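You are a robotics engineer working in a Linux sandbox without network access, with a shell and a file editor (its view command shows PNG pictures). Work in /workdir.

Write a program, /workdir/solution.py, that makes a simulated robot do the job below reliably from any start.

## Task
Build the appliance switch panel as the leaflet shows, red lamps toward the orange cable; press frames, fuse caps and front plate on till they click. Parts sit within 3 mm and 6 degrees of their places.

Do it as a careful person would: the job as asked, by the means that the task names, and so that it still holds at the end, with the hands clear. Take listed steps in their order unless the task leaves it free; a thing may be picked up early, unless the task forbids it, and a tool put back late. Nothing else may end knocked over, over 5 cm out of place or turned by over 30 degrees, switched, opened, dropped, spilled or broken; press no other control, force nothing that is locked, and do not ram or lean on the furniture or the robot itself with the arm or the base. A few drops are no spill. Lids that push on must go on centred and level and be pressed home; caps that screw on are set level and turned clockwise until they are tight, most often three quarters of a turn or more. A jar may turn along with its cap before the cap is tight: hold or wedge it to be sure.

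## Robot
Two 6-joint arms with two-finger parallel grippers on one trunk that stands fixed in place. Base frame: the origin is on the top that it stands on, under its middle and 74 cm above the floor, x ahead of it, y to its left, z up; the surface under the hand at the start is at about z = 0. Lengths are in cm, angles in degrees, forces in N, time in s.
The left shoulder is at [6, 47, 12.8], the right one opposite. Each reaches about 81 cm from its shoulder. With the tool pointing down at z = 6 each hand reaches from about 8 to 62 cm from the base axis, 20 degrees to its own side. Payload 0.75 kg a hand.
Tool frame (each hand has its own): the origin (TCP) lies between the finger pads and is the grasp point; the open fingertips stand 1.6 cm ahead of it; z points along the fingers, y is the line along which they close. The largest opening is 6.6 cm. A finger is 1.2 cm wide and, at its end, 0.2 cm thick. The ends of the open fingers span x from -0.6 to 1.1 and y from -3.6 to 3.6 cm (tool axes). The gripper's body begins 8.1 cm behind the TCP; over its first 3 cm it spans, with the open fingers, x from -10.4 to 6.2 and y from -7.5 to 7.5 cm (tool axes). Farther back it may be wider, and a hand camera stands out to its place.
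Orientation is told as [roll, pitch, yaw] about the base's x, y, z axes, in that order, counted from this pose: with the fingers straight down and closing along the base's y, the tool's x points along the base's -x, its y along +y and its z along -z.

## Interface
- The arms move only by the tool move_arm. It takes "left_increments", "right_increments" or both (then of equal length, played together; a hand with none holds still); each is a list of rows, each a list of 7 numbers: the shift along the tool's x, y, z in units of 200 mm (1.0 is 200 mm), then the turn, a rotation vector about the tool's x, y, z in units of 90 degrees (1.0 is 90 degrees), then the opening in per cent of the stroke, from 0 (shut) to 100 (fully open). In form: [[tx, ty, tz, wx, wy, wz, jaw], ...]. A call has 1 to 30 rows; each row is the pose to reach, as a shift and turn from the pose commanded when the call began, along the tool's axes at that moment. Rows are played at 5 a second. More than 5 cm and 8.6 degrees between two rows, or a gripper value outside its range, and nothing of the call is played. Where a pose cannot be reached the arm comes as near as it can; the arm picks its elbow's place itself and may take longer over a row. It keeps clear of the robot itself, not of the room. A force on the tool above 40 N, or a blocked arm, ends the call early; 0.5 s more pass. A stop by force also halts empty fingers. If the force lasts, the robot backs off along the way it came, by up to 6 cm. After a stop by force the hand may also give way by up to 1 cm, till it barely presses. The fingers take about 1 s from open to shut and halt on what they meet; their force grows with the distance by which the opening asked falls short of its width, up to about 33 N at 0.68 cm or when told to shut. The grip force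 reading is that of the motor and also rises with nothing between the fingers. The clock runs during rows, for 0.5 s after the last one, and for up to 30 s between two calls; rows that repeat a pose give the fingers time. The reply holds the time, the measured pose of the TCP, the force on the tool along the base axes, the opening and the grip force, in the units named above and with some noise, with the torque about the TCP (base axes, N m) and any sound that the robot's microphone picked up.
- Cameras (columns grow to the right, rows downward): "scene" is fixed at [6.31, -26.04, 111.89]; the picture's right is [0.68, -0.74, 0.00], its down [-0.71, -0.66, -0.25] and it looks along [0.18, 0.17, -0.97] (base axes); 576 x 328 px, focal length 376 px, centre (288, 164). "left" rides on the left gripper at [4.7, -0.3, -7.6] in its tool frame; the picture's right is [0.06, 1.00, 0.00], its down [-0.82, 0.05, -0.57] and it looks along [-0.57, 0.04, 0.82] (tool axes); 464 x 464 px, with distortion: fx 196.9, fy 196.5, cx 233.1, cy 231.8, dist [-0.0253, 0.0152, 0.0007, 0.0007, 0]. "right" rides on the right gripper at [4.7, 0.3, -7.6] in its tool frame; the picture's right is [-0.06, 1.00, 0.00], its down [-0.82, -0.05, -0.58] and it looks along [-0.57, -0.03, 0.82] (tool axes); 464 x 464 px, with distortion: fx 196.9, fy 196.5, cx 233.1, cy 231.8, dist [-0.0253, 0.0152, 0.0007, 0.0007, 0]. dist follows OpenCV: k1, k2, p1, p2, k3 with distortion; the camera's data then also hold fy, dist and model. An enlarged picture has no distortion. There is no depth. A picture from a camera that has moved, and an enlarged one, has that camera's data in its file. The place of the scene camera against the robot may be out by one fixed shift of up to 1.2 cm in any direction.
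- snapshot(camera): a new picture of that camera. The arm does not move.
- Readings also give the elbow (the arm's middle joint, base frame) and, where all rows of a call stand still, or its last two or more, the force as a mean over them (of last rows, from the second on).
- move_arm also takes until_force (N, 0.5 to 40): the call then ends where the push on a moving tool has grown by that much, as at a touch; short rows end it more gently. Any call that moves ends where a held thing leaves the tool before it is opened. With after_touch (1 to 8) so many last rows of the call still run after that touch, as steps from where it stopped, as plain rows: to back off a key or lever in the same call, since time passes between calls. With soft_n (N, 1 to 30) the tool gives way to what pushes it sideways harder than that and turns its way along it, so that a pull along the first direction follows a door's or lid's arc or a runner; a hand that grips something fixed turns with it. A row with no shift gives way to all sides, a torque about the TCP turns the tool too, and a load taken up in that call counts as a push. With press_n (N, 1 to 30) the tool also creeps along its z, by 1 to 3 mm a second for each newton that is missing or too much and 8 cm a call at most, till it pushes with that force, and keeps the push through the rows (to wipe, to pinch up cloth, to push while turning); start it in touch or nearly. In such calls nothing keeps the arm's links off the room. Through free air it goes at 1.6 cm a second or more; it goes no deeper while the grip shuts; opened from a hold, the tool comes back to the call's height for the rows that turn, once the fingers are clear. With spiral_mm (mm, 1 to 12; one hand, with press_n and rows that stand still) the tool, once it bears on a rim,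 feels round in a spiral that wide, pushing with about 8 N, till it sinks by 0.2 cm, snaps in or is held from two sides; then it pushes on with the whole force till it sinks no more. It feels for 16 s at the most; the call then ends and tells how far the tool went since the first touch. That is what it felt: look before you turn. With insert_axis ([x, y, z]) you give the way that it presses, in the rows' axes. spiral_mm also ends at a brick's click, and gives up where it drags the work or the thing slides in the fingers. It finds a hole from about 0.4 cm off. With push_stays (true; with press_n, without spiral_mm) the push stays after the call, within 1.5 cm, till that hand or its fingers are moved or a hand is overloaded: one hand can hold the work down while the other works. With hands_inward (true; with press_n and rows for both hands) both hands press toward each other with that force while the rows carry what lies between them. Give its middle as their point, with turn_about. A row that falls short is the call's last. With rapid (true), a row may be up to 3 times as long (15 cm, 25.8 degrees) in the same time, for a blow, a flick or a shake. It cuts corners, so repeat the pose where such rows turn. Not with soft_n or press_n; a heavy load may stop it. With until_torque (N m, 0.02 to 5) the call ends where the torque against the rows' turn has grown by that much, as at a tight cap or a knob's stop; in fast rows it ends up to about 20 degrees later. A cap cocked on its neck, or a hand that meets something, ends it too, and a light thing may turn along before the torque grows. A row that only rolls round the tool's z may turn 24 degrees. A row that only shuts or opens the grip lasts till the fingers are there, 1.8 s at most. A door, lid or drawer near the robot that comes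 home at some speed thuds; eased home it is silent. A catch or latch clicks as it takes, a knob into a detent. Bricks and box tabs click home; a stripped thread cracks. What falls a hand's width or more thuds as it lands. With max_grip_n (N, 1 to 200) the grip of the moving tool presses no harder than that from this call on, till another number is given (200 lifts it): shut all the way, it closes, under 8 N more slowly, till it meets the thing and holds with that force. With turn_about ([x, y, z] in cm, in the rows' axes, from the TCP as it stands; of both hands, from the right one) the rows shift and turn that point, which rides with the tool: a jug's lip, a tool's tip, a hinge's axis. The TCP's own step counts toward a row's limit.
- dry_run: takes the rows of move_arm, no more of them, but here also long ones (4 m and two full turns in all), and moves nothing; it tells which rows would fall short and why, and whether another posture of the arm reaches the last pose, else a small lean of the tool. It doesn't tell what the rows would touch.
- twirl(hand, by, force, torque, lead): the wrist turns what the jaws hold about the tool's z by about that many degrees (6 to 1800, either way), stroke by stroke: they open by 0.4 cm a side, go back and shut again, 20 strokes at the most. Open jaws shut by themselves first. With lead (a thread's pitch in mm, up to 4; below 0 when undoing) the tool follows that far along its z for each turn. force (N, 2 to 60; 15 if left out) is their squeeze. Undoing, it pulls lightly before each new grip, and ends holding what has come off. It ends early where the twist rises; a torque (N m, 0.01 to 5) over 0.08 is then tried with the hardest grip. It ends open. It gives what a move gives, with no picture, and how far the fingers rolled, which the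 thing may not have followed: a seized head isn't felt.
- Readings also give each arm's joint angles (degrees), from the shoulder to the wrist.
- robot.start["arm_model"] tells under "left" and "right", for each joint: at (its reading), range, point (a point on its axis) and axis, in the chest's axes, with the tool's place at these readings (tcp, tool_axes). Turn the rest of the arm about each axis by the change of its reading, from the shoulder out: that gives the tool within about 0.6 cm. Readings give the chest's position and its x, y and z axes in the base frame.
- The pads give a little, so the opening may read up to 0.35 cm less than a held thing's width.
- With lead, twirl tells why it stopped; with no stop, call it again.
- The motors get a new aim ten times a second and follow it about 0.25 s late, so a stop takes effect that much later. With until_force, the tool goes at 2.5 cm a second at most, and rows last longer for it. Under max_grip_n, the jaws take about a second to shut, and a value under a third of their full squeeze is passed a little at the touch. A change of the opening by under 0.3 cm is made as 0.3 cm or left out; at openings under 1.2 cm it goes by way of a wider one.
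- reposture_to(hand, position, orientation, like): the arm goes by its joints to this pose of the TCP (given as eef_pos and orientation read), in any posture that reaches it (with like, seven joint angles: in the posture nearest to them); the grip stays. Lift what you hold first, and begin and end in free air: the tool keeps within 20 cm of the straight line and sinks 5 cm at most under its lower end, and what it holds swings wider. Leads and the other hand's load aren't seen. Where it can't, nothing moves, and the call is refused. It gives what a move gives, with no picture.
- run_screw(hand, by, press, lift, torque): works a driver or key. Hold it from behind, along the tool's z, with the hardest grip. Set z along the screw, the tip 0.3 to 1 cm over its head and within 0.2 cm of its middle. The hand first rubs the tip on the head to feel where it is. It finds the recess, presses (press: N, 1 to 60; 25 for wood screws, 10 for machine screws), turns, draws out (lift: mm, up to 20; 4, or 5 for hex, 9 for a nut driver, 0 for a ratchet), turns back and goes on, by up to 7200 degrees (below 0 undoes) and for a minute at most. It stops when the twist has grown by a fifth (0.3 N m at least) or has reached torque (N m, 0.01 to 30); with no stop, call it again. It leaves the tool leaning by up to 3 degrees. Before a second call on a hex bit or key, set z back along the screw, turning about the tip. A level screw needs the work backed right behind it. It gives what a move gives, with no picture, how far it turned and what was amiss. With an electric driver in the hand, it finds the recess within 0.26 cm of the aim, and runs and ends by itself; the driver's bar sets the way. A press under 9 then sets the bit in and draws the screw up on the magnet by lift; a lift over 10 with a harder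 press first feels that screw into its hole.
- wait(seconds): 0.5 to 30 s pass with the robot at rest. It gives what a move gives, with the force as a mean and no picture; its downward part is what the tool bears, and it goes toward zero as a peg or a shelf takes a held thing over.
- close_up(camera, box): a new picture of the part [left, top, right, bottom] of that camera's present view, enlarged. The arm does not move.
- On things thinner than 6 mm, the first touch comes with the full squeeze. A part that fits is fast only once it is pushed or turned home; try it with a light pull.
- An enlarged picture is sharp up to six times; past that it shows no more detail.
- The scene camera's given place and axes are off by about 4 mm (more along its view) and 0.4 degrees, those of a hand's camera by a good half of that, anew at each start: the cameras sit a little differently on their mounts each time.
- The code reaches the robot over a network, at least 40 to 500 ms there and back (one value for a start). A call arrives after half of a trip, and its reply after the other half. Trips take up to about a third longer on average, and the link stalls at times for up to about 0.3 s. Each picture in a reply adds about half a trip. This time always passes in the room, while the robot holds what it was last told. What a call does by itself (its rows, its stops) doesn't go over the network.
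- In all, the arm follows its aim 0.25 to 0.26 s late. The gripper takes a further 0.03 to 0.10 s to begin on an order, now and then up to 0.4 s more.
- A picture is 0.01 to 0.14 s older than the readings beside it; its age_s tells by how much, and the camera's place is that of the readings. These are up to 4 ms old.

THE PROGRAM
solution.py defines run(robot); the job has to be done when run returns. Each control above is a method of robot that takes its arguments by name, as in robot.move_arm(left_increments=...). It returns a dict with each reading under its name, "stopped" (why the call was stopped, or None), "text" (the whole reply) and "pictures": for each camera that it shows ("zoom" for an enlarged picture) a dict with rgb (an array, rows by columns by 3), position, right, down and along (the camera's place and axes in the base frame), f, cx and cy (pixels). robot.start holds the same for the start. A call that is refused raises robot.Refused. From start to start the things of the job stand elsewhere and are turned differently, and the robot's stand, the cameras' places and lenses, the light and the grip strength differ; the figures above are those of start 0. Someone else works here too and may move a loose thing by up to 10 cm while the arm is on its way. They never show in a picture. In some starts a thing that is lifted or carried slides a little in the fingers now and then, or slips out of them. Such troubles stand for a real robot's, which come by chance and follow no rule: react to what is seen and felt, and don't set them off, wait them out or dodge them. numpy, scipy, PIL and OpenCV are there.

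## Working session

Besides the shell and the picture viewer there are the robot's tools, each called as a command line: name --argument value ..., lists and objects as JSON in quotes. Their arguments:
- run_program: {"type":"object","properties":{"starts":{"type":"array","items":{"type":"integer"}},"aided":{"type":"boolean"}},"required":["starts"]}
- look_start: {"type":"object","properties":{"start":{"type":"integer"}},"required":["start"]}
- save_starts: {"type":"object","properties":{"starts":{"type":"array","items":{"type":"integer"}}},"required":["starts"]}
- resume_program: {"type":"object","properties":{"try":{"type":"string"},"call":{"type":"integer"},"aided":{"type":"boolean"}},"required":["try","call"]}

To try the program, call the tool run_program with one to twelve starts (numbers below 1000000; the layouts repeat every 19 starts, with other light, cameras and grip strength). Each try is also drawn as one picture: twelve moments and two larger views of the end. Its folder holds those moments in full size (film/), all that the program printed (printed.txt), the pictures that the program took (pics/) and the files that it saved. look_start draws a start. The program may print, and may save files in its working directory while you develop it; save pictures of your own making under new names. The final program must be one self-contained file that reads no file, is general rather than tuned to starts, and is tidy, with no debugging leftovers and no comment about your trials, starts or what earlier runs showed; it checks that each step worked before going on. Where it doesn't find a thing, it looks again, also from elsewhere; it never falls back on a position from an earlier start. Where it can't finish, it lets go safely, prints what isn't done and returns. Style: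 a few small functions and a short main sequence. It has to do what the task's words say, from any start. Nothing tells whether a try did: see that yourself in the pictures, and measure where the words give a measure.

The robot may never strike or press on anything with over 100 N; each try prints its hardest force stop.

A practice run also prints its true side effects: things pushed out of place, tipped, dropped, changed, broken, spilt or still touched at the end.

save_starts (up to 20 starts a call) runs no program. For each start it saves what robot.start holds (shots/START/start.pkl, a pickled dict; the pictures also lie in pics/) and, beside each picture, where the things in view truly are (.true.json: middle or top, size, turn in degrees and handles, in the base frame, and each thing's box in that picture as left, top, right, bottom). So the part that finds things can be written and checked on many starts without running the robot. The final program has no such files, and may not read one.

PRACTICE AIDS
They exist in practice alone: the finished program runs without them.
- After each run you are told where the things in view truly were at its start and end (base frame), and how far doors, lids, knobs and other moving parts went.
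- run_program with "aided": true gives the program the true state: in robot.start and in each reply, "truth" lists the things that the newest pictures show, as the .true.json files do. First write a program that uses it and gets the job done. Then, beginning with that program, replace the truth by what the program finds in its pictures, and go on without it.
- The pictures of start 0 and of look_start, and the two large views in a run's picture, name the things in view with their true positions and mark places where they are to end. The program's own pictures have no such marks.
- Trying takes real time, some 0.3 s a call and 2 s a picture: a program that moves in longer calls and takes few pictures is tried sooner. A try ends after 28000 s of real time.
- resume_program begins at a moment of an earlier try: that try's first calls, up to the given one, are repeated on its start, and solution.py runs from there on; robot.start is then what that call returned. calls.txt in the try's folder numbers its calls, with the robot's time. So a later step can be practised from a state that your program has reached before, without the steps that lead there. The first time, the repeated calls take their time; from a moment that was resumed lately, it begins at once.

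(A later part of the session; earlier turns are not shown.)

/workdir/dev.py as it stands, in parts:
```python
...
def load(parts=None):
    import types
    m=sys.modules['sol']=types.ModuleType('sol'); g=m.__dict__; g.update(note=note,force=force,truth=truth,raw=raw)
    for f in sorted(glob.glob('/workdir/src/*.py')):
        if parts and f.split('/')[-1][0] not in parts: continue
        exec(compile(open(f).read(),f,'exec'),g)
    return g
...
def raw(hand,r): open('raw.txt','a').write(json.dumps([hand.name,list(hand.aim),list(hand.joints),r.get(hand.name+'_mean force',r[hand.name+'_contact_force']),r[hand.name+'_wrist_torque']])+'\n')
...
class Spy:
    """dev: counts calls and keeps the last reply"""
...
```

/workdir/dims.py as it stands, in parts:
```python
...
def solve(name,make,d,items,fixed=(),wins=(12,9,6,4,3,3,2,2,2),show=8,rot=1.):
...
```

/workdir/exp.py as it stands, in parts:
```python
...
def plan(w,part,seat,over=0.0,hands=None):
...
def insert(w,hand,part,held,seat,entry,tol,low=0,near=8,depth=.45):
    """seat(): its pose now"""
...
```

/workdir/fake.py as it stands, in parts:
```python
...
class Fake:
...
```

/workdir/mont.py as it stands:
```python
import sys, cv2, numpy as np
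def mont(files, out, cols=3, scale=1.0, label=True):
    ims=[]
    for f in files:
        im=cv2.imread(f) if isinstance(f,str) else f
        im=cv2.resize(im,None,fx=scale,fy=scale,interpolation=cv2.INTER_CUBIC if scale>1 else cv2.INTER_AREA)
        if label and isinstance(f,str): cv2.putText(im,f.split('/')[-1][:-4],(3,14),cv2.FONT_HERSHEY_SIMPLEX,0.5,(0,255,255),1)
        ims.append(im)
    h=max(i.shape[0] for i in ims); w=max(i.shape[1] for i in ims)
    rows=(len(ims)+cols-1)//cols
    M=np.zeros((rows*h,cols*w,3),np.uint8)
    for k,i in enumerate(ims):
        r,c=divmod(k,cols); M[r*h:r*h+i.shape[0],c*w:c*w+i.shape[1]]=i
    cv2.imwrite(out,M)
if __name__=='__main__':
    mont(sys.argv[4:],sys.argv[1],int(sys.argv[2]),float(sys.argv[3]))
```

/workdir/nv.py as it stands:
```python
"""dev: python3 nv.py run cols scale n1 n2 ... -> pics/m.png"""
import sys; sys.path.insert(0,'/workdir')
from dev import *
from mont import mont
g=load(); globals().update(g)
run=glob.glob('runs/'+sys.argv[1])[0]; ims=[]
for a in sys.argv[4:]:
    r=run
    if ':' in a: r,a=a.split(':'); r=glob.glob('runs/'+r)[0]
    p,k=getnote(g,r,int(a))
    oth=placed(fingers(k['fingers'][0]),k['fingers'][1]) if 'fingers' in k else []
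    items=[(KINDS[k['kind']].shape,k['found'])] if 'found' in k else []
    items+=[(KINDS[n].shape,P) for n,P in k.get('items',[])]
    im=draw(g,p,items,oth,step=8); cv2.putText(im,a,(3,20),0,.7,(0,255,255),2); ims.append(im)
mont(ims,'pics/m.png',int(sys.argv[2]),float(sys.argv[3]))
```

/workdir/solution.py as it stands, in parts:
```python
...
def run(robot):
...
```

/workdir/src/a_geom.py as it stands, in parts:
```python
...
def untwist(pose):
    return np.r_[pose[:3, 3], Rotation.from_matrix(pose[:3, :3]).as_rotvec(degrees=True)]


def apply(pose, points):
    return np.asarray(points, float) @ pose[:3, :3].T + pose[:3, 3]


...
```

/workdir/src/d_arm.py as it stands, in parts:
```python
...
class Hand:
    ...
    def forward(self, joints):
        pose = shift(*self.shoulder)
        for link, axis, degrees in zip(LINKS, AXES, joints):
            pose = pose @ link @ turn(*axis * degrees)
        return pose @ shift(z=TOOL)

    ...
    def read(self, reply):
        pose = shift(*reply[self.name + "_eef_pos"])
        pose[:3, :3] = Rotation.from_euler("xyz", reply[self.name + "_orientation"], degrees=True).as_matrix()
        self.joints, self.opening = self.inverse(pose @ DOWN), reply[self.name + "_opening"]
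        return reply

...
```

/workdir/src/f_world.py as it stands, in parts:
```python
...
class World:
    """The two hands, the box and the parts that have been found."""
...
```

```bash
cd /workdir; cat > pr.py <<'E'
import sys,re,glob
for f in sorted(glob.glob('runs/'+sys.argv[1]+'/log.txt')):
    L=open(f).read().split('\n'); print(f.split('/')[1])
    for i,l in enumerate(L):
        if l.startswith('PLAN'): plan=l; early=''; P=[]
        if 'heard: snap' in l and 'spiral' in l: early='EARLY'
        if l.startswith('touch'): t=l; P=[]
        if l.startswith('   press'): P.append([float(x) for x in re.findall(r'-?\d+\.?\d*',l)])
        if l.startswith('click') and sys.argv[2] in plan:
            m=re.search(r'(left|right) (-?\d+)',plan); p=P[-1] if 'True' in l else P[-2] if len(P)>1 else P[-1]
            print('  ',plan.split(' at ')[1][:12],m.group(0),early,t[6:t.index(']')+1],'d',p[0],'move',[round(a-b,2) for a,b in zip(p[1:4],P[0][1:4])],'F',p[4:7],l[6:11])
E
python3 pr.py '026*' cap | cut -c1-130
```

```text
026_start0
   x -3, y 3.81 right 0  [-0.06 -0.05  0.19] d 0.5 move [0.0, 0.0, 0.0] F [-0.3, -0.1, 13.0] True 
   x -3, y 1.27 right 0  [0.01 0.08 0.19] d 2.0 move [-0.05, 0.02, -0.12] F [-1.7, -1.3, 26.2] True 
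   x -3, y -1.2 right 0  [0.12 0.01 0.21] d 1.0 move [-0.09, 0.02, -0.07] F [-0.1, -1.2, 19.0] True 
   x -3, y -3.8 right 0  [0.06 0.04 0.18] d 2.0 move [0.03, 0.03, -0.13] F [-2.9, -3.6, 31.6] True 
026_start10
   x -3, y 3.81 right 0  [ 0.05 -0.    0.15] d 1.5 move [0.06, -0.03, -0.09] F [-0.6, -1.9, 22.5] True 
   x -3, y 1.27 right 0  [-0.01 -0.    0.29] d 1.5 move [-0.07, -0.05, -0.11] F [-1.5, -1.6, 24.6] True 
   x -3, y -1.2 right 0  [-0.    0.03  0.13] d 1.0 move [0.04, -0.03, -0.13] F [-1.0, -1.9, 19.4] True 
   x -3, y -3.8 right 0  [0.05 0.04 0.12] d 0.5 move [0.0, 0.0, 0.0] F [-2.3, -1.8, 15.4] True 
026_start12
   x -3, y 3.81 right -12  [-0.03 -0.02  0.12] d 2.5 move [0.03, 0.01, -0.09] F [0.6, -1.6, 23.2] True 
   x -3, y 1.27 right -12  [0.07 0.01 0.14] d 2.5 move [0.02, -0.03, -0.09] F [-1.0, -3.7, 23.3] True 
   x -3, y -1.2 right -6  [0.13 0.07 0.17] d 2.5 move [0.0, -0.1, -0.12] F [-0.1, -3.7, 25.3] True 
   x -3, y -3.8 right -6  [-0.03 -0.08  0.13] d 1.5 move [-0.01, -0.05, -0.1] F [-0.7, -4.5, 21.9] True 
026_start13
   x -3, y 3.81 right -12  [0.02 0.12 0.19] d 2.0 move [-0.03, -0.05, -0.1] F [0.3, 0.8, 21.3] True 
   x -3, y 1.27 right -12  [0.02 0.05 0.21] d 2.5 move [0.03, -0.02, -0.12] F [-1.6, -3.6, 24.6] True 
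   x -3, y -1.2 right -6  [-0.07 -0.07  0.15] d 2.0 move [0.0, -0.01, -0.08] F [0.2, -1.4, 23.4] True 
   x -3, y -3.8 right -6  [ 0.   -0.05  0.14] d 1.5 move [-0.02, 0.0, -0.08] F [0.3, -0.3, 19.3] True 
026_start15
   x -3, y 3.81 left -12  [-0.01 -0.01  0.11] d 2.0 move [0.05, -0.1, -0.02] F [-2.0, 5.2, 32.2] False
   x -3, y 1.27 right -18  [-0.02  0.05  0.11] d 1.5 move [-0.01, -0.05, -0.1] F [1.8, 3.7, 14.8] True 
   x -3, y -1.2 right -12  [ 0.03 -0.04  0.05] d 2.5 move [-0.01, -0.07, -0.09] F [-1.0, -1.9, 23.8] True 
   x -3, y -3.8 right -12  [-0.    0.04  0.14] d 1.5 move [-0.02, -0.02, -0.14] F [-3.0, -2.7, 16.7] True 
026_start18
   x -3, y 3.81 right 0  [-0.01  0.01  0.23] d 1.5 move [0.01, -0.03, -0.13] F [-0.2, -2.0, 21.9] True 
   x -3, y 1.27 right 0  [0.05 0.08 0.24] d 1.5 move [-0.04, -0.08, -0.17] F [-1.6, -2.0, 23.3] True 
   x -3, y -1.2 right 0  [-0.03 -0.01  0.12] d 1.0 move [-0.02, 0.03, -0.12] F [-2.4, -3.1, 20.9] True 
   x -3, y -3.8 right 0  [-0.   -0.02  0.16] d 0.5 move [0.0, 0.0, 0.0] F [-1.8, -1.2, 18.2] True 
026_start2
   x -3, y 3.81 right -12  [0.01 0.01 0.11] d 2.5 move [-0.03, -0.09, -0.13] F [-1.2, -3.1, 23.2] True 
   x -3, y 1.27 right -12  [ 0.13 -0.06  0.1 ] d 1.5 move [0.02, 0.06, -0.12] F [-1.9, -4.1, 18.9] True 
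026_start3
   x -3, y 3.81 right -12  [0.06 0.18 0.19] d 1.5 move [-0.01, -0.05, -0.11] F [2.1, 1.6, 15.6] True 
   x -3, y 1.27 right -12  [0.07 0.05 0.14] d 1.5 move [-0.03, -0.03, -0.09] F [0.1, 0.7, 17.8] True 
   x -3, y -1.2 right -6  [-0.04  0.    0.17] d 1.5 move [0.02, -0.04, -0.08] F [-0.4, -0.2, 18.8] True 
   x -3, y -3.8 right -6 EARLY [-0.    0.02  0.07] d 3.0 move [0.05, -0.03, 0.0] F [-4.0, -7.2, 37.8] False
026_start4
   x -3, y 3.81 left -18  [ 0.01 -0.1   0.17] d 3.0 move [-0.06, -0.36, 0.0] F [-7.0, 4.1, 38.3] False
   x -3, y 1.27 right -18  [0.   0.11 0.05] d 2.0 move [-0.05, -0.11, -0.1] F [0.1, 3.2, 18.6] True 
   x -3, y -1.2 right -18  [-0.07 -0.14  0.12] d 1.0 move [-0.03, -0.07, -0.05] F [-0.5, 1.2, 11.1] True 
   x -3, y -3.8 right -12  [-0.05  0.1   0.1 ] d 1.0 move [0.03, -0.05, -0.1] F [-0.6, 0.7, 14.8] True 
026_start5
   x -3, y 3.81 left -12  [0.01 0.02 0.22] d 2.0 move [0.0, 0.0, -0.02] F [-1.4, 6.4, 31.2] False
   x -3, y 1.27 right -18  [0.02 0.08 0.1 ] d 2.0 move [-0.02, -0.05, -0.09] F [-1.0, 0.0, 17.4] True 
   x -3, y -1.2 right -12  [0.06 0.06 0.17] d 2.0 move [0.07, 0.09, -0.07] F [1.4, 2.2, 19.4] True 
   x -3, y -3.8 right -12  [-0.03  0.03  0.1 ] d 2.0 move [-0.02, -0.04, -0.09] F [-1.0, -0.9, 21.0] True 
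026_start7
   x -3, y 3.81 right -12 EARLY [0.05 0.03 0.09] d 4.5 move [0.12, 0.1, -0.03] F [-1.6, -2.5, 36.8] False
   x -3, y 1.27 right -12  [0.1  0.06 0.11] d 1.0 move [-0.05, -0.03, -0.09] F [-1.6, -1.1, 18.2] True 
   x -3, y -1.2 right -6  [-0.07 -0.05  0.04] d 1.5 move [-0.05, -0.03, -0.1] F [0.2, -0.3, 19.7] True 
   x -3, y -3.8 right -6  [ 0.01 -0.04  0.08] d 1.0 move [-0.02, -0.05, -0.09] F [-1.6, -1.5, 18.0] True 
026_start9
   x -3, y 3.81 right -12  [-0.01  0.02  0.15] d 2.0 move [-0.03, -0.04, -0.07] F [-0.6, -1.3, 19.5] True 
   x -3, y 1.27 right -12  [0.13 0.08 0.22] d 2.0 move [0.03, -0.06, -0.12] F [-1.0, -2.0, 18.7] True 
   x -3, y -1.2 right -6  [0.04 0.15 0.19] d 2.0 move [0.01, -0.02, -0.1] F [-1.4, -3.4, 22.0] True 
   x -3, y -3.8 right -6  [0.14 0.16 0.18] d 3.0 move [0.07, 0.06, -0.09] F [-1.1, -3.4, 25.6] True 
```

```bash
cd /workdir; show(){ awk -v n="[$2]" '{l[NR]=$0} index($0,"  " n)==1{k=NR} END{for(i=k-'$3';i<=k+'$4';i++) print substr(l[i],1,140)}' runs/026_start$1/log.txt; echo; }; show 5 486 12 5;  show 15 511 12 5; python3 nv.py 026_start4 3 0.7 156 157 158 159 160 161
```

```text
peck [-0.02  0.03  0.68] [-0.6  1.3  0.5]
down [ 0.07 -0.17  0.34] [ 4.9 -6.   3.1]
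  [470] move_arm spiral 681.4 | the left tool went since the first touch: [0.0, 0.04, -0.03]
felt [ 0.07 -0.13 -0.01] [-5.5  8.3  8.7]
seated cap 0.52 [ 0.04  0.08  0.13 -1.19 -1.58 -0.38] #147
   truth [29.86 10.25  9.51] [('cartridge f', [30.7, 10.2, 8.8], -136.0, 0), ('fuse cap', [30.6, 10.2, 9.7], 165.0, 0)]
panel [np.float64(0.59), np.float64(0.59)] 1893 [ 0.03  0.07 -0.17  0.11  0.13  0.74] #148
touch [0.01 0.02 0.22] [-1.7  3.5  4.2]
   press 0.5 [30.06 10.26 12.11] [ 0.6  1.8 14.5] False
   press 1.0 [30.05 10.26 12.1 ] [-0.1  2.5 18.6] False
   press 1.5 [30.06 10.26 12.09] [-3.5  5.6 20.9] False
   press 2.0 [30.06 10.26 12.09] [-1.4  6.4 31.2] False
  [486] move_arm  698.9 | stops so far: 1, the hardest at 42 N / stopped in row 2 (left hand): the force on the tool passed its limit at 42 
   press 2.5 [30.11 10.28 12.14] [-0.2  2.4  4.3] False
click False [ 0.02 -0.18  0.75]
panel [np.float64(0.58), np.float64(0.58)] 1894 [-0.01 -0.04  0.17 -0.03 -0.13  0.06] #149
seated cap 0.66 [ 0.    0.08  0.25 -0.77 -0.83 -0.39] #150
   truth [29.83 10.23  9.52] [('cartridge f', [30.7, 10.1, 8.8], -136.0, 0), ('fuse cap', [30.6, 10.1, 9.7], 154.0, 0)]

panel [np.float64(0.55), np.float64(0.54)] 1626 [ 0.01 -0.11 -0.05  0.12 -0.1   0.05] #152
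over [ 0.07 -0.02  1.68] [-0.08 -0.59  0.03]
peck [0.02 0.08 0.7 ] [-1.   1.1  0.5]
down [0.05 0.06 0.16] [ 1.3 -1.  -0.1]
seated cap 0.57 [-0.08  0.15  0.31 -1.4  -1.09  0.52] #153
   truth [30.29  9.85  9.63] [('cartridge f', [30.6, 9.8, 8.8], -140.0, 0), ('fuse cap', [30.6, 9.8, 9.7], -135.0, 0)]
panel [np.float64(0.61), np.float64(0.62)] 1945 [-0.    0.02 -0.   -0.04  0.05  0.09] #154
touch [-0.01 -0.01  0.11] [-1.2  2.   6.6]
   press 0.5 [30.46  9.86 12.27] [ 1.1  0.8 14.9] False
   press 1.0 [30.47  9.82 12.27] [ 0.8  1.1 18.7] False
   press 1.5 [30.51  9.77 12.25] [-0.3  3.9 25.7] False
   press 2.0 [30.51  9.76 12.25] [-2.   5.2 32.2] False
  [511] move_arm  761.9 | stops so far: 1, the hardest at 41 N / stopped in row 2 (left hand): the force on the tool passed its limit at 41 
   press 2.5 [30.61  9.81 12.34] [-1.4  1.6  6. ] False
click False [-0.13 -0.11  0.36]
panel [np.float64(0.58), np.float64(0.58)] 1957 [ 0.01 -0.06  0.06  0.06 -0.05 -0.06] #155
seated cap 0.71 [ 0.03  0.11  0.39 -1.77 -0.6   0.59] #156
   truth [30.29  9.82  9.69] [('cartridge f', [30.6, 9.7, 8.8], -140.0, 0), ('fuse cap', [30.6, 9.7, 9.7], -133.0, 0)]
```

View /workdir/pics/m.png

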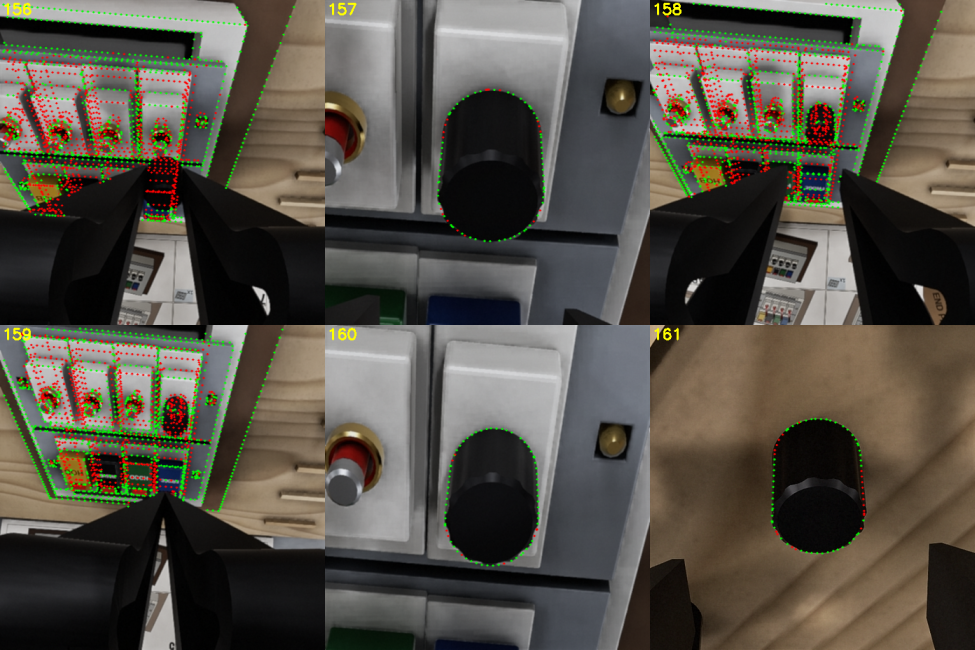

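```bash
cd /workdir; cat > stiff.py <<'E'
import sys; sys.path.insert(0,'/workdir')
from dev import *
g=load(); globals().update({k:v for k,v in g.items() if k[0]!='_'})
from fake import Fake
w=World(Spy(Fake(1))); H={h.name:h for h in w.hands}
X=[];T=[];run=[]
for n,f in enumerate(sorted(glob.glob('runs/'+sys.argv[1]+'/raw.txt'))):
    for l in open(f):
        name,aim,q,F,M=json.loads(l); h=H[name]; q=np.array(q); aim=np.array(aim)
        if norm(aim-q)<.01: continue
        P=h.forward(q); J=[]
        for k in range(6):
            Q=h.forward(q+1e-3*np.eye(6)[k]); d=untwist(Q@inv(P))[3:]/1e-3
            J.append(np.r_[(Q[:3,3]-P[:3,3])/100/np.radians(1e-3),d])
        X.append(aim-q); T.append(-np.array(J)@np.r_[F,M]); run.append(n*2+(name=='left'))
X=np.array(X);T=np.array(T);run=np.array(run)
for k in range(6):
    A=np.c_[X[:,k],np.ones(len(X))]; c=np.linalg.lstsq(A,T[:,k],rcond=None)[0]
    per=[np.polyfit(X[run==r,k],T[run==r,k],1)[0] for r in np.unique(run) if (run==r).sum()>12]
    print(k,'Nm/deg',round(c[0],3),'offset deg',round(-c[1]/c[0],2),'resid Nm',(T[:,k]-A@c).std().round(2),'range',X[:,k].min().round(1),X[:,k].max().round(1),np.round(per,2))
E
python3 stiff.py '026*'
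```

```text
0 Nm/deg 1.762 offset deg -0.01 resid Nm 0.34 range -0.6 1.4 [ 3.5   1.96 -0.86  2.04  2.3   1.03  0.55  1.86  0.97]
1 Nm/deg 4.222 offset deg -1.48 resid Nm 1.39 range -0.5 3.4 [3.8  3.91 4.44 5.04 3.51 4.39 4.37 4.66 4.87]
2 Nm/deg 2.698 offset deg -1.39 resid Nm 1.38 range -0.6 2.0 [3.18 1.58 2.23 3.55 4.35 3.57 3.22 5.66 2.96]
3 Nm/deg 1.26 offset deg 0.0 resid Nm 0.28 range -1.1 0.7 [ 1.41  0.49  1.44  1.31  1.22  1.88  1.09 -0.73  0.94]
4 Nm/deg 1.493 offset deg -0.57 resid Nm 0.5 range -1.4 0.5 [ 1.1   1.3   0.67  2.17  1.01  1.6  -0.35  1.45  0.99]
5 Nm/deg 0.05 offset deg 0.05 resid Nm 0.03 range -0.7 0.7 [-0.02 -0.03 -0.01  0.1   0.   -0.02  0.01  0.01  0.07]
```

```bash
cd /workdir; cat >> stiff.py <<'E'
print()
seg=np.cumsum(np.r_[1,(np.diff(X[:,1])<0)|(np.diff(run)!=0)])
for k in range(6):
    xs=[];ts=[]
    for s in np.unique(seg):
        i=np.flatnonzero(seg==s)[:-1]
        if len(i)>=3: xs+=list(X[i,k]-X[i,k].mean()); ts+=list(T[i,k]-T[i,k].mean())
    xs=np.array(xs);ts=np.array(ts); c=xs@ts/(xs@xs); print(k,round(c,2),round((ts@ts)/(xs@ts),2),(ts-c*xs).std().round(2),xs.std().round(2))
for s in np.unique(seg)[[0,3,20,25,40]]:
    i=np.flatnonzero(seg==s)
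    for j in i: print(s,X[j],T[j])
E
python3 stiff.py '026*' | tail -n +8
```

```text
0 1.98 5.91 0.25 0.09
1 4.67 5.24 0.81 0.5
2 3.63 5.61 0.79 0.29
3 1.11 1.96 0.11 0.12
4 0.7 3.97 0.26 0.17
5 0.03 2.19 0.02 0.07
1 [-0.15  0.06  0.46 -0.04 -0.65  0.11] [-0.59  6.04  3.46  0.34  0.47 -0.01]
1 [-0.2   0.35  0.64  0.24 -0.58  0.03] [-0.94  9.05  5.37  0.62  0.85 -0.02]
1 [-0.24  0.64  0.92  0.35 -0.76 -0.09] [-0.98  9.83  5.44  0.65  0.58 -0.04]
1 [-0.21  0.99  1.02  0.32 -0.72 -0.01] [-0.38 11.67  6.2   0.93  0.45 -0.06]
1 [-0.3   1.27  1.14  0.64 -0.61  0.01] [-1.02 12.73  6.79  1.05  0.5   0.04]
4 [ 0.03  0.05  0.24  0.02 -0.42 -0.06] [-0.06  5.71  4.27 -0.24  0.28  0.  ]
4 [-0.    0.48  0.5   0.1  -0.53 -0.15] [-0.07  7.    4.58 -0.24 -0.13  0.01]
4 [ 0.02  0.95  0.74  0.04 -0.67 -0.15] [-0.36  9.13  5.52 -0.36 -0.45  0.01]
4 [-0.03  1.38  0.86  0.06 -0.74 -0.03] [-0.34 11.62  6.9  -0.42 -0.63 -0.  ]
21 [ 0.12 -0.12  0.5  -0.19 -0.61  0.14] [0.26 6.43 4.18 0.1  0.6  0.07]
21 [ 0.11  0.25  0.76 -0.16 -0.79  0.15] [-0.6   8.33  4.72 -0.21  0.13  0.03]
21 [ 0.1   0.89  0.5  -0.11 -0.5   0.16] [ 0.26 10.09  5.78  0.29  0.13 -0.03]
21 [ 0.09  1.28  0.69 -0.09 -0.63  0.17] [ 0.03 11.33  6.46  0.2   0.14 -0.04]
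21 [-0.01  1.55  1.13  0.1  -1.1  -0.13] [-0.06 14.27  7.46  0.6  -0.6  -0.05]
26 [ 0.05 -0.    0.6  -0.12 -0.68 -0.09] [-0.03  6.52  4.46 -0.04  0.42  0.02]
26 [ 0.09  0.34  0.93 -0.18 -0.85 -0.06] [ 0.06  8.35  5.19 -0.05  0.15  0.  ]
26 [ 0.06  0.72  1.12 -0.2  -1.01 -0.09] [0.19 9.47 5.83 0.01 0.13 0.01]
41 [ 0.11 -0.38  0.26 -0.09 -0.38  0.18] [-0.1   6.37  3.93 -0.04  0.36  0.03]
41 [ 0.08 -0.04  0.59 -0.02 -0.62  0.07] [-0.22  7.88  4.49  0.15  0.03 -0.02]
41 [ 0.02  0.32  0.82  0.05 -0.76  0.02] [ 0.23  9.15  4.8   0.34 -0.36 -0.02]
41 [-0.03  0.8   0.83  0.18 -0.73 -0.02] [-0.21 10.57  5.72  0.28 -0.22  0.03]
41 [-0.08  1.16  1.06  0.3  -1.04 -0.27] [-0.61 12.21  6.08  0.41 -0.83 -0.02]
```

```bash
cd /workdir; cat > /tmp/t2.py <<'E'
import sys; sys.path.insert(0,'/workdir')
from dev import *
g=load(); globals().update({k:v for k,v in g.items() if k[0]!='_'})
from fake import Fake
w=World(Spy(Fake(1))); H={h.name:h for h in w.hands}
K=np.array([3.4,5,4.5,1.5,1.6,.3])
for run in (4,5,15,0,7):
  last=None
  for l in open(f'/workdir/runs/026_start{run}/raw.txt'):
    name,aim,q,F,M=json.loads(l); h=H[name]; q=np.array(q); P=h.forward(q)
    if last is not None and norm(P[:3,3]-last)<1 or norm(q-aim)<.01: continue
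    last=P[:3,3]
    J=np.array([(apply(h.forward(q+1e-3*e),TIP)-apply(P,TIP))/1e-3 for e in np.eye(6)]).T # cm/deg
    C=J@np.diag(1/K)@J.T/100*180/np.pi
    inward=(h.shoulder-P[:3,3])*[1,1,0]; d=.15*inward/norm(inward)-[0,0,1]; f=np.linalg.solve(C,d); c=C@[0,0,-1]
    print(run,name,P[:3,3],'z',P[:3,2],'force/cm',f,'ideal dir',c/-c[2],'used',d)
E
python3 /tmp/t2.py | cut -c1-190 | head -24
```

```text
4 left [37.43  6.76  8.96] z [ 0.03  0.08 -1.  ] force/cm [ 1.48 -1.69 -8.75] ideal dir [-0.2   0.22 -1.  ] used [-0.09  0.12 -1.  ]
4 left [31.42  6.26  8.98] z [ 0.04  0.09 -1.  ] force/cm [ 1.52 -2.03 -9.96] ideal dir [-0.2   0.26 -1.  ] used [-0.08  0.13 -1.  ]
4 left [31.65 10.2  12.59] z [ 0.35  0.07 -0.93] force/cm [  2.87  -2.67 -10.61] ideal dir [-0.28  0.28 -1.  ] used [-0.09  0.12 -1.  ]
4 right [30.98  7.15 12.43] z [ 0.17  0.24 -0.95] force/cm [ 0.98  1.98 -6.16] ideal dir [-0.12 -0.24 -1.  ] used [-0.06 -0.14 -1.  ]
4 right [30.88  4.41 12.36] z [ 0.17  0.25 -0.95] force/cm [ 1.3   2.56 -6.8 ] ideal dir [-0.14 -0.27 -1.  ] used [-0.07 -0.14 -1.  ]
4 right [30.96  2.17 12.38] z [ 0.13  0.16 -0.98] force/cm [ 1.18  2.2  -7.28] ideal dir [-0.14 -0.26 -1.  ] used [-0.07 -0.13 -1.  ]
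4 right [33.79  5.67 10.39] z [ 0.01  0.48 -0.88] force/cm [ 1.73  3.75 -6.62] ideal dir [-0.15 -0.3  -1.  ] used [-0.07 -0.13 -1.  ]
5 left [36.29  5.24  8.98] z [-0.02 -0.04 -1.  ] force/cm [ 1.54 -2.21 -8.78] ideal dir [-0.19  0.27 -1.  ] used [-0.09  0.12 -1.  ]
5 left [30.22  5.22  8.98] z [-0.03 -0.04 -1.  ] force/cm [  1.58  -2.88 -10.03] ideal dir [-0.18  0.33 -1.  ] used [-0.08  0.13 -1.  ]
5 left [30.55  9.82 12.48] z [-0.1  -0.23 -0.97] force/cm [  1.77  -3.67 -10.84] ideal dir [-0.19  0.37 -1.  ] used [-0.08  0.13 -1.  ]
5 right [30.34  7.8  12.64] z [ 0.14  0.3  -0.94] force/cm [ 0.98  2.2  -6.07] ideal dir [-0.11 -0.25 -1.  ] used [-0.06 -0.14 -1.  ]
5 right [30.35  5.18 12.52] z [ 0.08  0.22 -0.97] force/cm [ 0.89  1.97 -6.63] ideal dir [-0.11 -0.25 -1.  ] used [-0.06 -0.14 -1.  ]
5 right [30.39  2.83 12.53] z [ 0.08  0.22 -0.97] force/cm [ 1.13  2.4  -7.18] ideal dir [-0.13 -0.27 -1.  ] used [-0.07 -0.13 -1.  ]
5 right [33.78  6.05 10.38] z [-0.    0.53 -0.85] force/cm [ 1.77  3.91 -6.56] ideal dir [-0.15 -0.3  -1.  ] used [-0.07 -0.13 -1.  ]
15 left [36.48  5.35  8.84] z [-0.01 -0.03 -1.  ] force/cm [ 1.55 -2.17 -8.79] ideal dir [-0.19  0.27 -1.  ] used [-0.09  0.12 -1.  ]
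15 left [30.45  5.38  8.84] z [-0.01 -0.03 -1.  ] force/cm [  1.65  -2.87 -10.07] ideal dir [-0.19  0.33 -1.  ] used [-0.08  0.13 -1.  ]
15 left [30.65  9.5  12.23] z [-0.1  -0.22 -0.97] force/cm [  1.74  -3.57 -10.76] ideal dir [-0.18  0.36 -1.  ] used [-0.08  0.13 -1.  ]
15 right [30.35  7.65 12.18] z [ 0.2   0.26 -0.95] force/cm [ 1.08  2.2  -6.16] ideal dir [-0.12 -0.25 -1.  ] used [-0.06 -0.14 -1.  ]
15 right [30.57  5.11 12.11] z [ 0.15  0.17 -0.97] force/cm [ 1.02  1.95 -6.68] ideal dir [-0.13 -0.24 -1.  ] used [-0.06 -0.14 -1.  ]
15 right [30.7   3.05 12.16] z [ 0.15  0.17 -0.97] force/cm [ 1.21  2.26 -7.14] ideal dir [-0.14 -0.26 -1.  ] used [-0.07 -0.13 -1.  ]
15 right [33.83  6.03 10.46] z [ 0.03  0.5  -0.87] force/cm [ 1.79  3.84 -6.55] ideal dir [-0.15 -0.3  -1.  ] used [-0.07 -0.13 -1.  ]
0 left [36.49 -8.25  8.57] z [ 0.02 -0.48 -0.88] force/cm [ 1.71 -3.54 -5.95] ideal dir [-0.14  0.28 -1.  ] used [-0.07  0.13 -1.  ]
0 left [30.86 -9.46  8.91] z [ 0.02 -0.3  -0.95] force/cm [ 1.05 -2.65 -6.17] ideal dir [-0.1   0.27 -1.  ] used [-0.06  0.14 -1.  ]
0 right [30.69 -6.69 12.41] z [-0.08  0.03 -1.  ] force/cm [ 0.93  1.97 -9.57] ideal dir [-0.13 -0.27 -1.  ] used [-0.08 -0.13 -1.  ]
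```

```bash
cd /workdir; python3 pr.py '026*' plate | paste - - | cut -c5-140; for s in 0 3 15 18; do echo == $s; awk '/^PLAN plate/{p=1} p' runs/026_start$s/log.txt | grep -v -E "^(held|   press|saved|recog)" | sed 's/np.float64//g' | cut -c1-130; done
```

```text
start0	   x 0, y 0 in  right -30  [ 0.19 -0.03  0.02] d 2.5 move [0.25, 0.32, -0.03] F [-5.3, -11.2, 36.2] False
start10	   x 0, y 0 in  right -30  [ 0.04 -0.02  0.02] d 1.5 move [0.11, 0.13, -0.11] F [-2.3, -5.4, 20.0] True 
start12	   x 0, y 0 in  right -30  [0.5  0.11 1.43] d 0.5 move [0.0, 0.0, 0.0] F [1.5, 2.6, 1.2] False
start13	   x 0, y 0 in  right -30  [0.02 0.04 0.07] d 2.5 move [0.1, 0.21, -0.15] F [-2.5, -7.0, 25.6] True 
start15	   x 0, y 0 in  right -30  [0.24 0.06 1.03] d 1.5 move [0.09, 0.17, -0.02] F [-0.8, -7.9, 35.9] False
start18	   x 0, y 0 in  right -30  [0.39 0.3  1.83] d 3.5 move [0.29, 0.43, -0.07] F [-4.8, -11.4, 36.9] False
start2	026_start3
 0, y 0 in  right -30  [0.3  0.02 1.01] d 0.5 move [0.0, 0.0, 0.0] F [-2.8, -10.2, 37.1] False	026_start4
 0, y 0 in  right -30  [0.06 0.14 1.04] d 1.5 move [-0.01, -0.09, -0.87] F [-0.5, -1.2, 19.6] True 	026_start5
 0, y 0 in  right -30  [-0.    0.03  0.04] d 3.0 move [0.06, 0.15, -0.15] F [-1.6, -4.1, 21.0] True 	026_start7
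 0, y 0 in  right -30  [0.1  0.02 0.09] d 2.5 move [0.4, 0.14, -0.13] F [1.3, -0.2, 18.1] True 	026_start9
 0, y 0 in  right -30  [0.1  0.06 0.14] d 2.0 move [0.05, 0.07, -0.11] F [-1.6, -6.2, 22.2] True 	
== 0
PLAN plate at x 0, y 0 in the box [ 45.95 -42.43   3.71] right -30 2.6 4.2 True [0. 0. 0.]
shut 2.54 [-0.02 -0.09  0.03]
panel [(0.6), (0.59)] 717 [-0.01 -0.03  0.03 -0.25  0.16  0.18] #191
cover [-0.06  0.08  3.14  0.88 -0.11  0.32] [-0.9 -0.2  0.4]
panel [(0.51), (0.52)] 708 [-0.    0.02 -0.02  0.13 -0.09 -0.23] #193
cover [ 0.    0.05  1.89 -0.17 -0.24  0.08] [ 4.2  6.8 -0.6]
panel [(0.46), (0.46)] 504 [-0.02  0.06 -0.02 -0.11 -0.02  0.2 ] #195
cover [0.09 0.07 1.68 0.02 0.82 0.27] [-2.8 -4.2 13.4]
seated plate 0.24 [ 0.19  0.19  0.42 -0.29 -0.56 -1.77] #196
   truth [33.84 -9.55  7.23] []
panel [(0.25), (0.25)] 1231 [ 0.01 -0.01 -0.05 -0.07  0.02  0.2 ] #197
  [649] move_arm  1042.6 | stops so far: 1, the hardest at 40 N / stopped in row 3 (right hand): the force on the tool passed its 
  [652] move_arm  1046.8 | heard: snap / stops so far: 1, the hardest at 40 N
touch [ 0.19 -0.03  0.02] [-5.6 -6.4  8.6]
  [658] move_arm  1054.0 | stops so far: 2, the hardest at 47 N / stopped in row 2 (right hand): the force on the tool passed its 
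click False [0.24 0.02 0.04]
panel [(0.35), (0.66)] 1270 [ 0.22  0.32 -0.02  0.03 -0.07 -0.22] #198
seated plate 0.85 [-0.   -0.01 -0.08  0.1  -0.03  0.05] #199
   truth [34.05 -9.23  7.21] []
== 3
PLAN plate at x 0, y 0 in the box [ 45.83 -32.3    4.11] right -30 2.6 4.15 True [0. 0. 0.]
scan [ 45.83 -32.3    2.  ] #178
MISHAP it is not where it was seen
PLAN plate at x 0, y 0 in the box [ 45.86 -32.32   4.05] right -30 2.6 4.15 True [0. 0. 0.]
scan [ 45.86 -32.32   2.  ] #181
MISHAP it is not where it was seen
PLAN plate at x 0, y 0 in the box [ 45.84 -32.32   4.07] right -30 2.6 4.15 True [0. 0. 0.]
scan [ 45.84 -32.32   2.  ] #184
MISHAP it is not where it was seen
PLAN plate at x 0, y 0 in the box [ 45.88 -32.27   4.05] right -30 2.6 4.15 True [0. 0. 0.]
scan [ 45.88 -32.27   2.  ] #187
MISHAP it is not where it was seen
PLAN plate at x 0, y 0 in the box [ 45.84 -32.29   4.04] right -30 2.6 4.15 True [0. 0. 0.]
shut 2.55 [-0.03  0.07  0.03]
panel [(0.65), (0.63)] 430 [0.05 0.01 0.06 0.18 0.04 0.07] #194
cover [ 0.09 -0.04  3.15 -0.5   0.1  -0.28] [-1.1 -1.8  0.6]
panel [(0.53), (0.51)] 380 [ 0.03  0.   -0.03  0.01 -0.02 -0.09] #196
cover [ 0.03  0.03  1.89  0.19 -0.05  0.19] [0.3 1.1 8.9]
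panel [(0.34), (0.41)] 307 [ 0.06 -0.14  0.1   0.05 -0.13  0.5 ] #198
cover [-0.01  0.08  1.62 -0.44 -0.99 -0.11] [ 1.3  1.9 16.3]
seated plate 0.2 [-0.02 -0.03  0.58 -1.65 -0.79 -0.03] #199
   truth [34.16  0.91  7.5 ] []
panel [(0.28), (0.28)] 1039 [-0.14  0.1  -0.14 -0.01  0.08 -0.4 ] #200
touch [0.3  0.02 1.01] [ 0.9 -6.5 28.2]
  [681] move_arm  1056.2 | stops so far: 2, the hardest at 49 N / stopped in row 2 (right hand): the force on the tool passed its 
click False [0.28 0.14 1.03]
panel [(0.54), (0.51)] 1135 [-0.05  0.15 -0.05  0.03  0.27  0.06] #201
seated plate 0.82 [ 0.02  0.07 -0.05 -0.09 -0.26  0.69] #202
   truth [34.12  1.06  7.45] []
== 15
PLAN plate at x 0, y 0 in the box [ 45.1  -27.11   4.14] right -30 2.6 4.25 True [0. 0. 0.]
shut 2.54 [-0.07  0.07  0.01]
panel [(0.56), (0.56)] 388 [ 0.04  0.03  0.08  0.09 -0.01  0.01] #192
cover [-0.12  0.04  3.12  0.49  0.87  0.07] [ 2.2  3.2 -3.8]
panel [(0.55), (0.55)] 395 [ 0.02  0.01 -0.03  0.03  0.02  0.05] #194
cover [0.04 0.01 1.88 0.03 0.14 0.05] [-2.1 -4.2  6.1]
panel [(0.42), (0.37)] 252 [ 0.06 -0.14  0.05  0.03  0.04 -0.37] #196
cover [-0.01  0.07  1.73 -0.07 -0.12 -0.18] [-2.3 -2.3 12.7]
seated plate 0.26 [-0.43  0.18  0.68  1.24  3.96  1.68] #197
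   truth [33.63  6.37  7.48] []
panel [(0.25), (0.25)] 1204 [-0.12  0.02 -0.13  0.02 -0.03  0.04] #198
touch [0.24 0.06 1.03] [-3.3 -9.9 20.6]
  [688] move_arm  1011.5 | stops so far: 2, the hardest at 43 N / stopped in row 2 (right hand): the force on the tool passed its 
click False [0.24 0.23 1.04]
panel [(0.26), (0.28)] 1318 [-0.07  0.37 -0.06 -0.05 -0.08 -0.01] #199
seated plate 0.68 [ 0.2   0.16  0.98 -0.01 -0.3  -5.1 ] #200
   truth [33.63  6.37  7.48] []
== 18
PLAN plate at x 0, y 0 in the box [ 44.46 -42.77   4.01] right -30 2.6 4.29 True [0. 0. 0.]
shut 2.54 [-0.05 -0.07  0.27]
panel [(0.53), (0.52)] 371 [-0.01 -0.07  0.03  0.    0.04  0.  ] #195
cover [ 0.13  0.01  3.39 -0.15 -0.43  0.01] [ 4.   3.5 -1.4]
panel [(0.58), (0.58)] 386 [ 0.01  0.03 -0.01  0.02  0.    0.04] #197
cover [-0.04  0.06  1.9  -0.25  0.03  0.09] [-1.8 -0.1 10.5]
panel [(0.37), (0.34)] 269 [ 0.05 -0.    0.01 -0.05  0.02 -0.81] #199
cover [ 0.07  0.02  1.58 -0.53  0.12  0.04] [ 2.1  2.6 10.8]
seated plate 0.18 [ 0.09 -0.06  0.01 -0.55 -0.02 -0.64] #200
   truth [ 32.92 -10.05   7.37] []
panel [(0.27), (0.27)] 1074 [-0.03 -0.04  0.02  0.04 -0.02 -0.67] #201
  [705] move_arm  1167.9 | stops so far: 2, the hardest at 43 N / stopped in row 2 (right hand): the force on the tool passed its 
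  [707] move_arm  1170.7 | stops so far: 3, the hardest at 43 N / stopped in row 3 (right hand): the force on the tool passed its 
touch [0.39 0.3  1.83] [-0.3 -1.3  4.5]
  [715] move_arm  1180.4 | stops so far: 4, the hardest at 44 N / stopped in row 2 (right hand): the force on the tool passed its 
click False [0.27 0.17 2.16]
panel [(0.11), (0.16)] 1255 [-0.59 -0.44 -0.38 -0.02  0.02  0.56] #202
seated plate 0.22 [-0.39  0.02  0.26 -1.2   2.2  -0.61] #203
   truth [ 32.92 -10.05   7.37] [('fuse module', [31.6, -9.4, 7.1], -89.0, 1)]
```

```bash
cd /workdir; python3 nv.py 026_start3 4 0.7 197 198 199 202 026_start15:197 026_start15:200 026_start18:200 026_start18:203
```

```text
(no output)
```

View /workdir/pics/m.png

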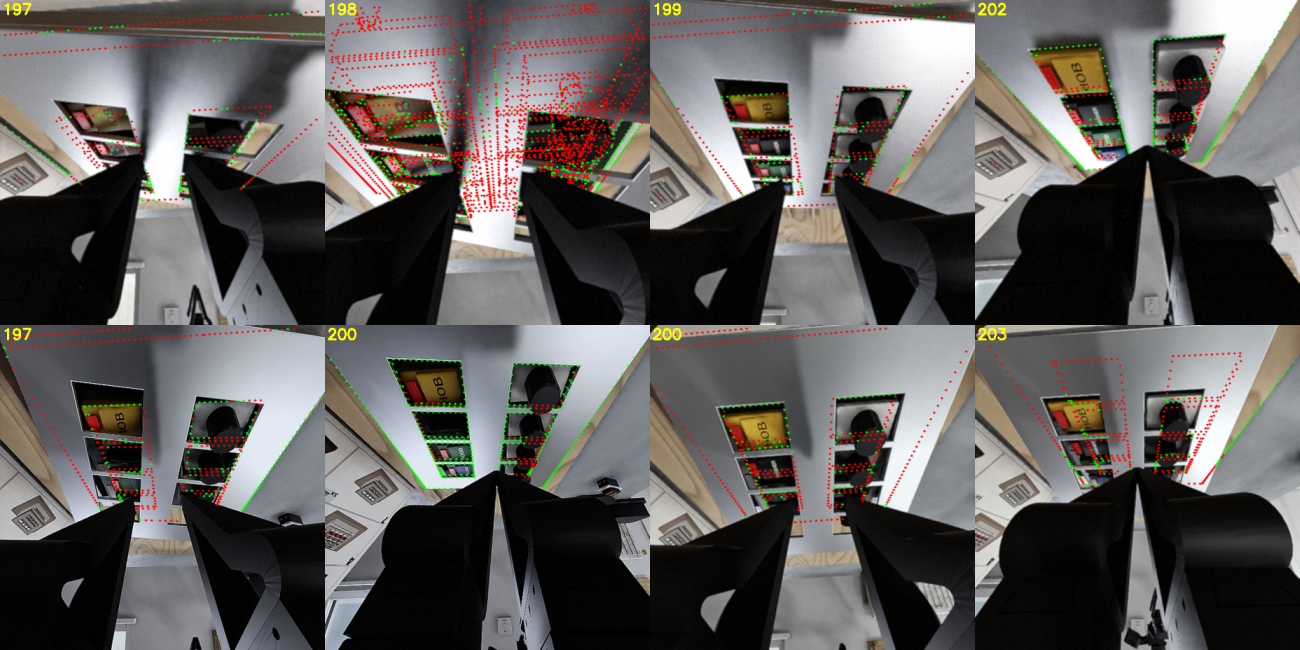

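```bash
cd /workdir; for s in 3 15 18 5 9; do echo == $s; awk '/^shut 2.5/{p=1} p' runs/026_start$s/log.txt | grep -E "^(held|cover)" | tail -8| cut -c1-130; done; python3 nv.py 026_start3 3 1 193 195 197
```

```text
== 3
held 0.54 [ 0.09 -0.01 -0.04 -0.17 -0.63  0.75] 0.53 [ 0.09 -0.01 -0.04 -0.18 -0.71  0.75] #191
held 0.54 [-0.   -0.   -0.02  0.02 -0.07  0.04] 0.55 [-0.   -0.   -0.02  0.04 -0.11  0.04] #192
held 0.47 [-0.03  0.01  0.02  0.01  0.26 -0.49] 0.48 [-0.03  0.02  0.02 -0.01  0.28 -0.49] #193
cover [ 0.09 -0.04  3.15 -0.5   0.1  -0.28] [-1.1 -1.8  0.6]
held 0.48 [-0.    0.    0.   -0.03 -0.02 -0.05] 0.47 [-0.    0.    0.   -0.02 -0.03 -0.06] #195
cover [ 0.03  0.03  1.89  0.19 -0.05  0.19] [0.3 1.1 8.9]
held 0.29 [ 0.11  0.04  0.09 -0.43  0.04  0.29] 0.28 [ 0.12  0.04  0.09 -0.37  0.22  0.27] #197
cover [-0.01  0.08  1.62 -0.44 -0.99 -0.11] [ 1.3  1.9 16.3]
== 15
held 0.57 [ 0.   -0.    0.01 -0.04 -0.2   0.25] 0.57 [ 0.   -0.    0.01 -0.05 -0.22  0.25] #189
held 0.57 [-0.   -0.   -0.01 -0.   -0.02  0.01] 0.58 [-0.   -0.   -0.01 -0.01 -0.01  0.02] #190
held 0.53 [-0.03  0.01  0.02 -0.06  0.12 -0.42] 0.54 [-0.03  0.02  0.02 -0.04  0.14 -0.42] #191
cover [-0.12  0.04  3.12  0.49  0.87  0.07] [ 2.2  3.2 -3.8]
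held 0.54 [-0.    0.   -0.   -0.01  0.02 -0.02] 0.54 [-0.    0.   -0.01  0.    0.02 -0.02] #193
cover [0.04 0.01 1.88 0.03 0.14 0.05] [-2.1 -4.2  6.1]
held 0.28 [ 0.03  0.03  0.06 -0.18  0.24  0.12] 0.28 [ 0.06  0.04  0.06 -0.13  0.7   0.04] #195
cover [-0.01  0.07  1.73 -0.07 -0.12 -0.18] [-2.3 -2.3 12.7]
== 18
held 0.56 [-0.08 -0.02  0.13  0.07  0.1  -0.21] 0.56 [-0.08 -0.02  0.13  0.06  0.13 -0.21] #192
held 0.55 [ 0.   -0.   -0.03  0.06 -0.12  0.02] 0.55 [ 0.   -0.   -0.03  0.07 -0.16  0.02] #193
held 0.48 [-0.03  0.02  0.04 -0.08  0.21 -0.47] 0.49 [-0.03  0.02  0.04 -0.1   0.22 -0.45] #194
cover [ 0.13  0.01  3.39 -0.15 -0.43  0.01] [ 4.   3.5 -1.4]
held 0.54 [ 0.03 -0.02 -0.01  0.11  0.03  0.44] 0.55 [ 0.03 -0.02 -0.01  0.13  0.03  0.44] #196
cover [-0.04  0.06  1.9  -0.25  0.03  0.09] [-1.8 -0.1 10.5]
held 0.28 [-0.1  -0.11 -0.02  0.22 -0.11 -0.17] 0.3 [-0.13  0.02 -0.18  0.11 -3.92  0.27] #198
cover [ 0.07  0.02  1.58 -0.53  0.12  0.04] [ 2.1  2.6 10.8]
== 5
held 0.55 [-0.09 -0.03  0.06  0.56  0.65  0.13] 0.56 [-0.09 -0.03  0.05  0.57  0.75  0.13] #183
held 0.53 [ 0.   -0.   -0.03  0.19 -0.27 -0.03] 0.53 [ 0.   -0.   -0.03  0.19 -0.29 -0.03] #184
held 0.53 [-0.02  0.02  0.04 -0.14  0.11 -0.47] 0.53 [-0.02  0.03  0.05 -0.16  0.12 -0.46] #185
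cover [ 0.    0.02  3.01 -0.02  0.52  0.24] [-1.7 -4.4 -1.1]
held 0.58 [ 0.03 -0.02 -0.03  0.1  -0.36  0.41] 0.59 [ 0.03 -0.02 -0.03  0.1  -0.42  0.41] #187
cover [ 0.05 -0.02  1.93  0.37  0.31  0.33] [ 0.1 -1.   6.9]
held 0.33 [ 0.01  0.04 -0.1   0.06 -0.18  0.08] 0.32 [ 0.01  0.04 -0.11  0.01 -0.1   0.11] #189
cover [-0.   -0.02  1.41  0.05 -0.22  0.03] [4.3 5.6 4.5]
== 9
held 0.75 [ 0.02 -0.01 -0.01 -0.    0.09 -0.38] 0.75 [ 0.02 -0.01 -0.01  0.    0.12 -0.38] #181
held 0.79 [-0.    0.01 -0.   -0.   -0.07 -0.02] 0.79 [-0.    0.01 -0.    0.   -0.08 -0.02] #182
held 0.82 [ 0.   -0.    0.    0.06  0.05  0.01] 0.82 [ 0.   -0.    0.    0.07  0.07  0.02] #183
cover [ 0.03  0.04  3.18  0.68  0.5  -0.11] [ 5.   7.2 -2.2]
held 0.82 [-0.    0.    0.   -0.1  -0.04  0.01] 0.83 [-0.    0.    0.   -0.09 -0.05  0.01] #185
cover [ 0.01  0.02  1.73  0.26 -0.24  0.13] [ 4.   5.2 -3.1]
held 0.83 [-0.   -0.   -0.01  0.01  0.02  0.01] 0.82 [-0.   -0.   -0.01  0.   -0.07  0.01] #187
cover [-0.06  0.01  1.59 -0.82  0.07  0.04] [-2.9 -3.   0.7]
```

View /workdir/pics/m.png

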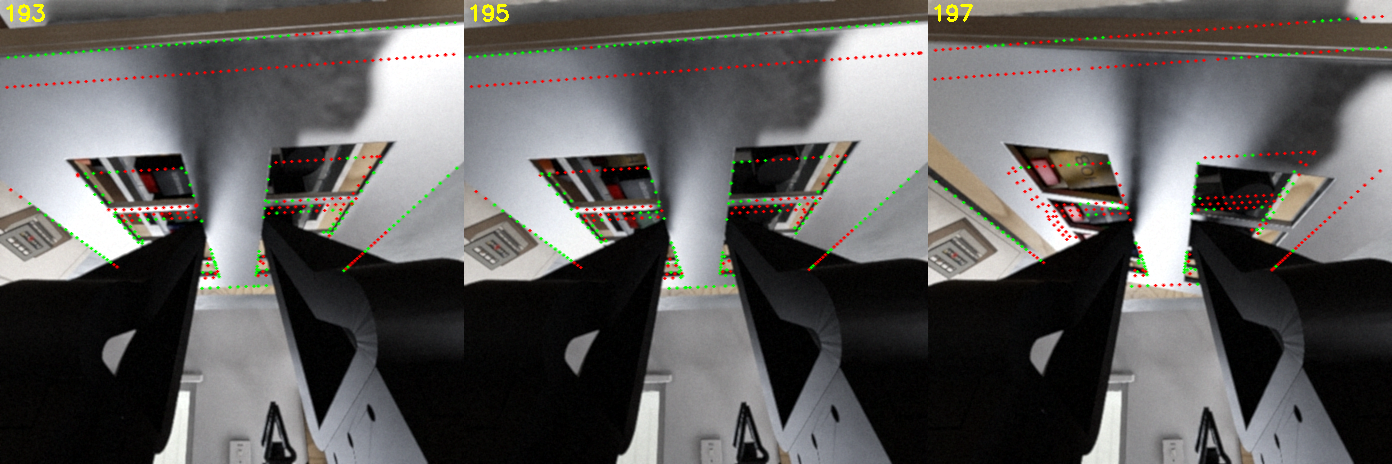

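```bash
cd /workdir; for s in 0 3 4 5 7 9 10 12 13 15 18; do echo $s $(grep -E "^recognise plate" runs/026_start$s/log.txt | sed 's/recognise plate//' | (head -1; echo ...; tail -2) | tr -s ' '); done; for s in 3 15 9; do grep -E "^recognise plate" runs/026_start$s/log.txt | tail -3; done
```

```text
0 [ 45.95 -42.43 3.71] 0 1 0.67 0.92 #16 ...
3 [ 45.83 -32.3 4.11] 0 0 0.72 0.94 #14 ...
4 [ 45.89 -27.92 3.75] 0 0 0.69 0.83 #14 ...
5 [ 45.18 -27.5 3.74] 0 0 0.72 0.82 #20 ...
7 [ 45.39 -32.93 4.19] 1 -1 0.71 0.95 #18 ...
9 [ 46.26 -32.27 4.05] 0 0 0.67 0.95 #14 ...
10 [ 45.42 -42.08 4.33] 0 0 0.67 0.93 #16 ...
12 [ 46.35 -32.43 4.17] 0 0 0.67 0.93 #15 ...
13 [ 45.2 -32.77 3.88] 0 0 0.72 0.91 #13 ...
15 [ 45.1 -27.11 4.14] 0 0 0.72 0.82 #21 ...
18 [ 44.46 -42.77 4.01] 0 -1 0.66 0.91 #20 ...
recognise plate [ 45.84 -32.29   4.04] 1 0 0.73 0.93 #188
recognise plate [ 46.01 -31.73   3.98] 1 0 0.52 0.53 #189
recognise plate [ 46.01 -31.91   4.01] 1 0 0.39 0.57 #190
recognise plate [ 45.1  -27.11   4.14] 0 0 0.72 0.82 #21
recognise plate [ 45.36 -26.62   4.08] 2 0 0.53 0.54 #187
recognise plate [ 45.33 -26.81   4.14] 1 0 0.47 0.59 #188
recognise plate [ 46.26 -32.27   4.05] 0 0 0.67 0.95 #14
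recognise plate [ 46.42 -32.25   3.96] 0 1 0.31 0.74 #179
recognise plate [ 46.41 -31.68   3.94] 0 0 0.19 0.52 #180
```

```bash
cd /workdir; python3 nv.py 026_start3 3 0.9 188 189 190 026_start9:179 026_start9:180 026_start9:183
```

```text
(no output)
```

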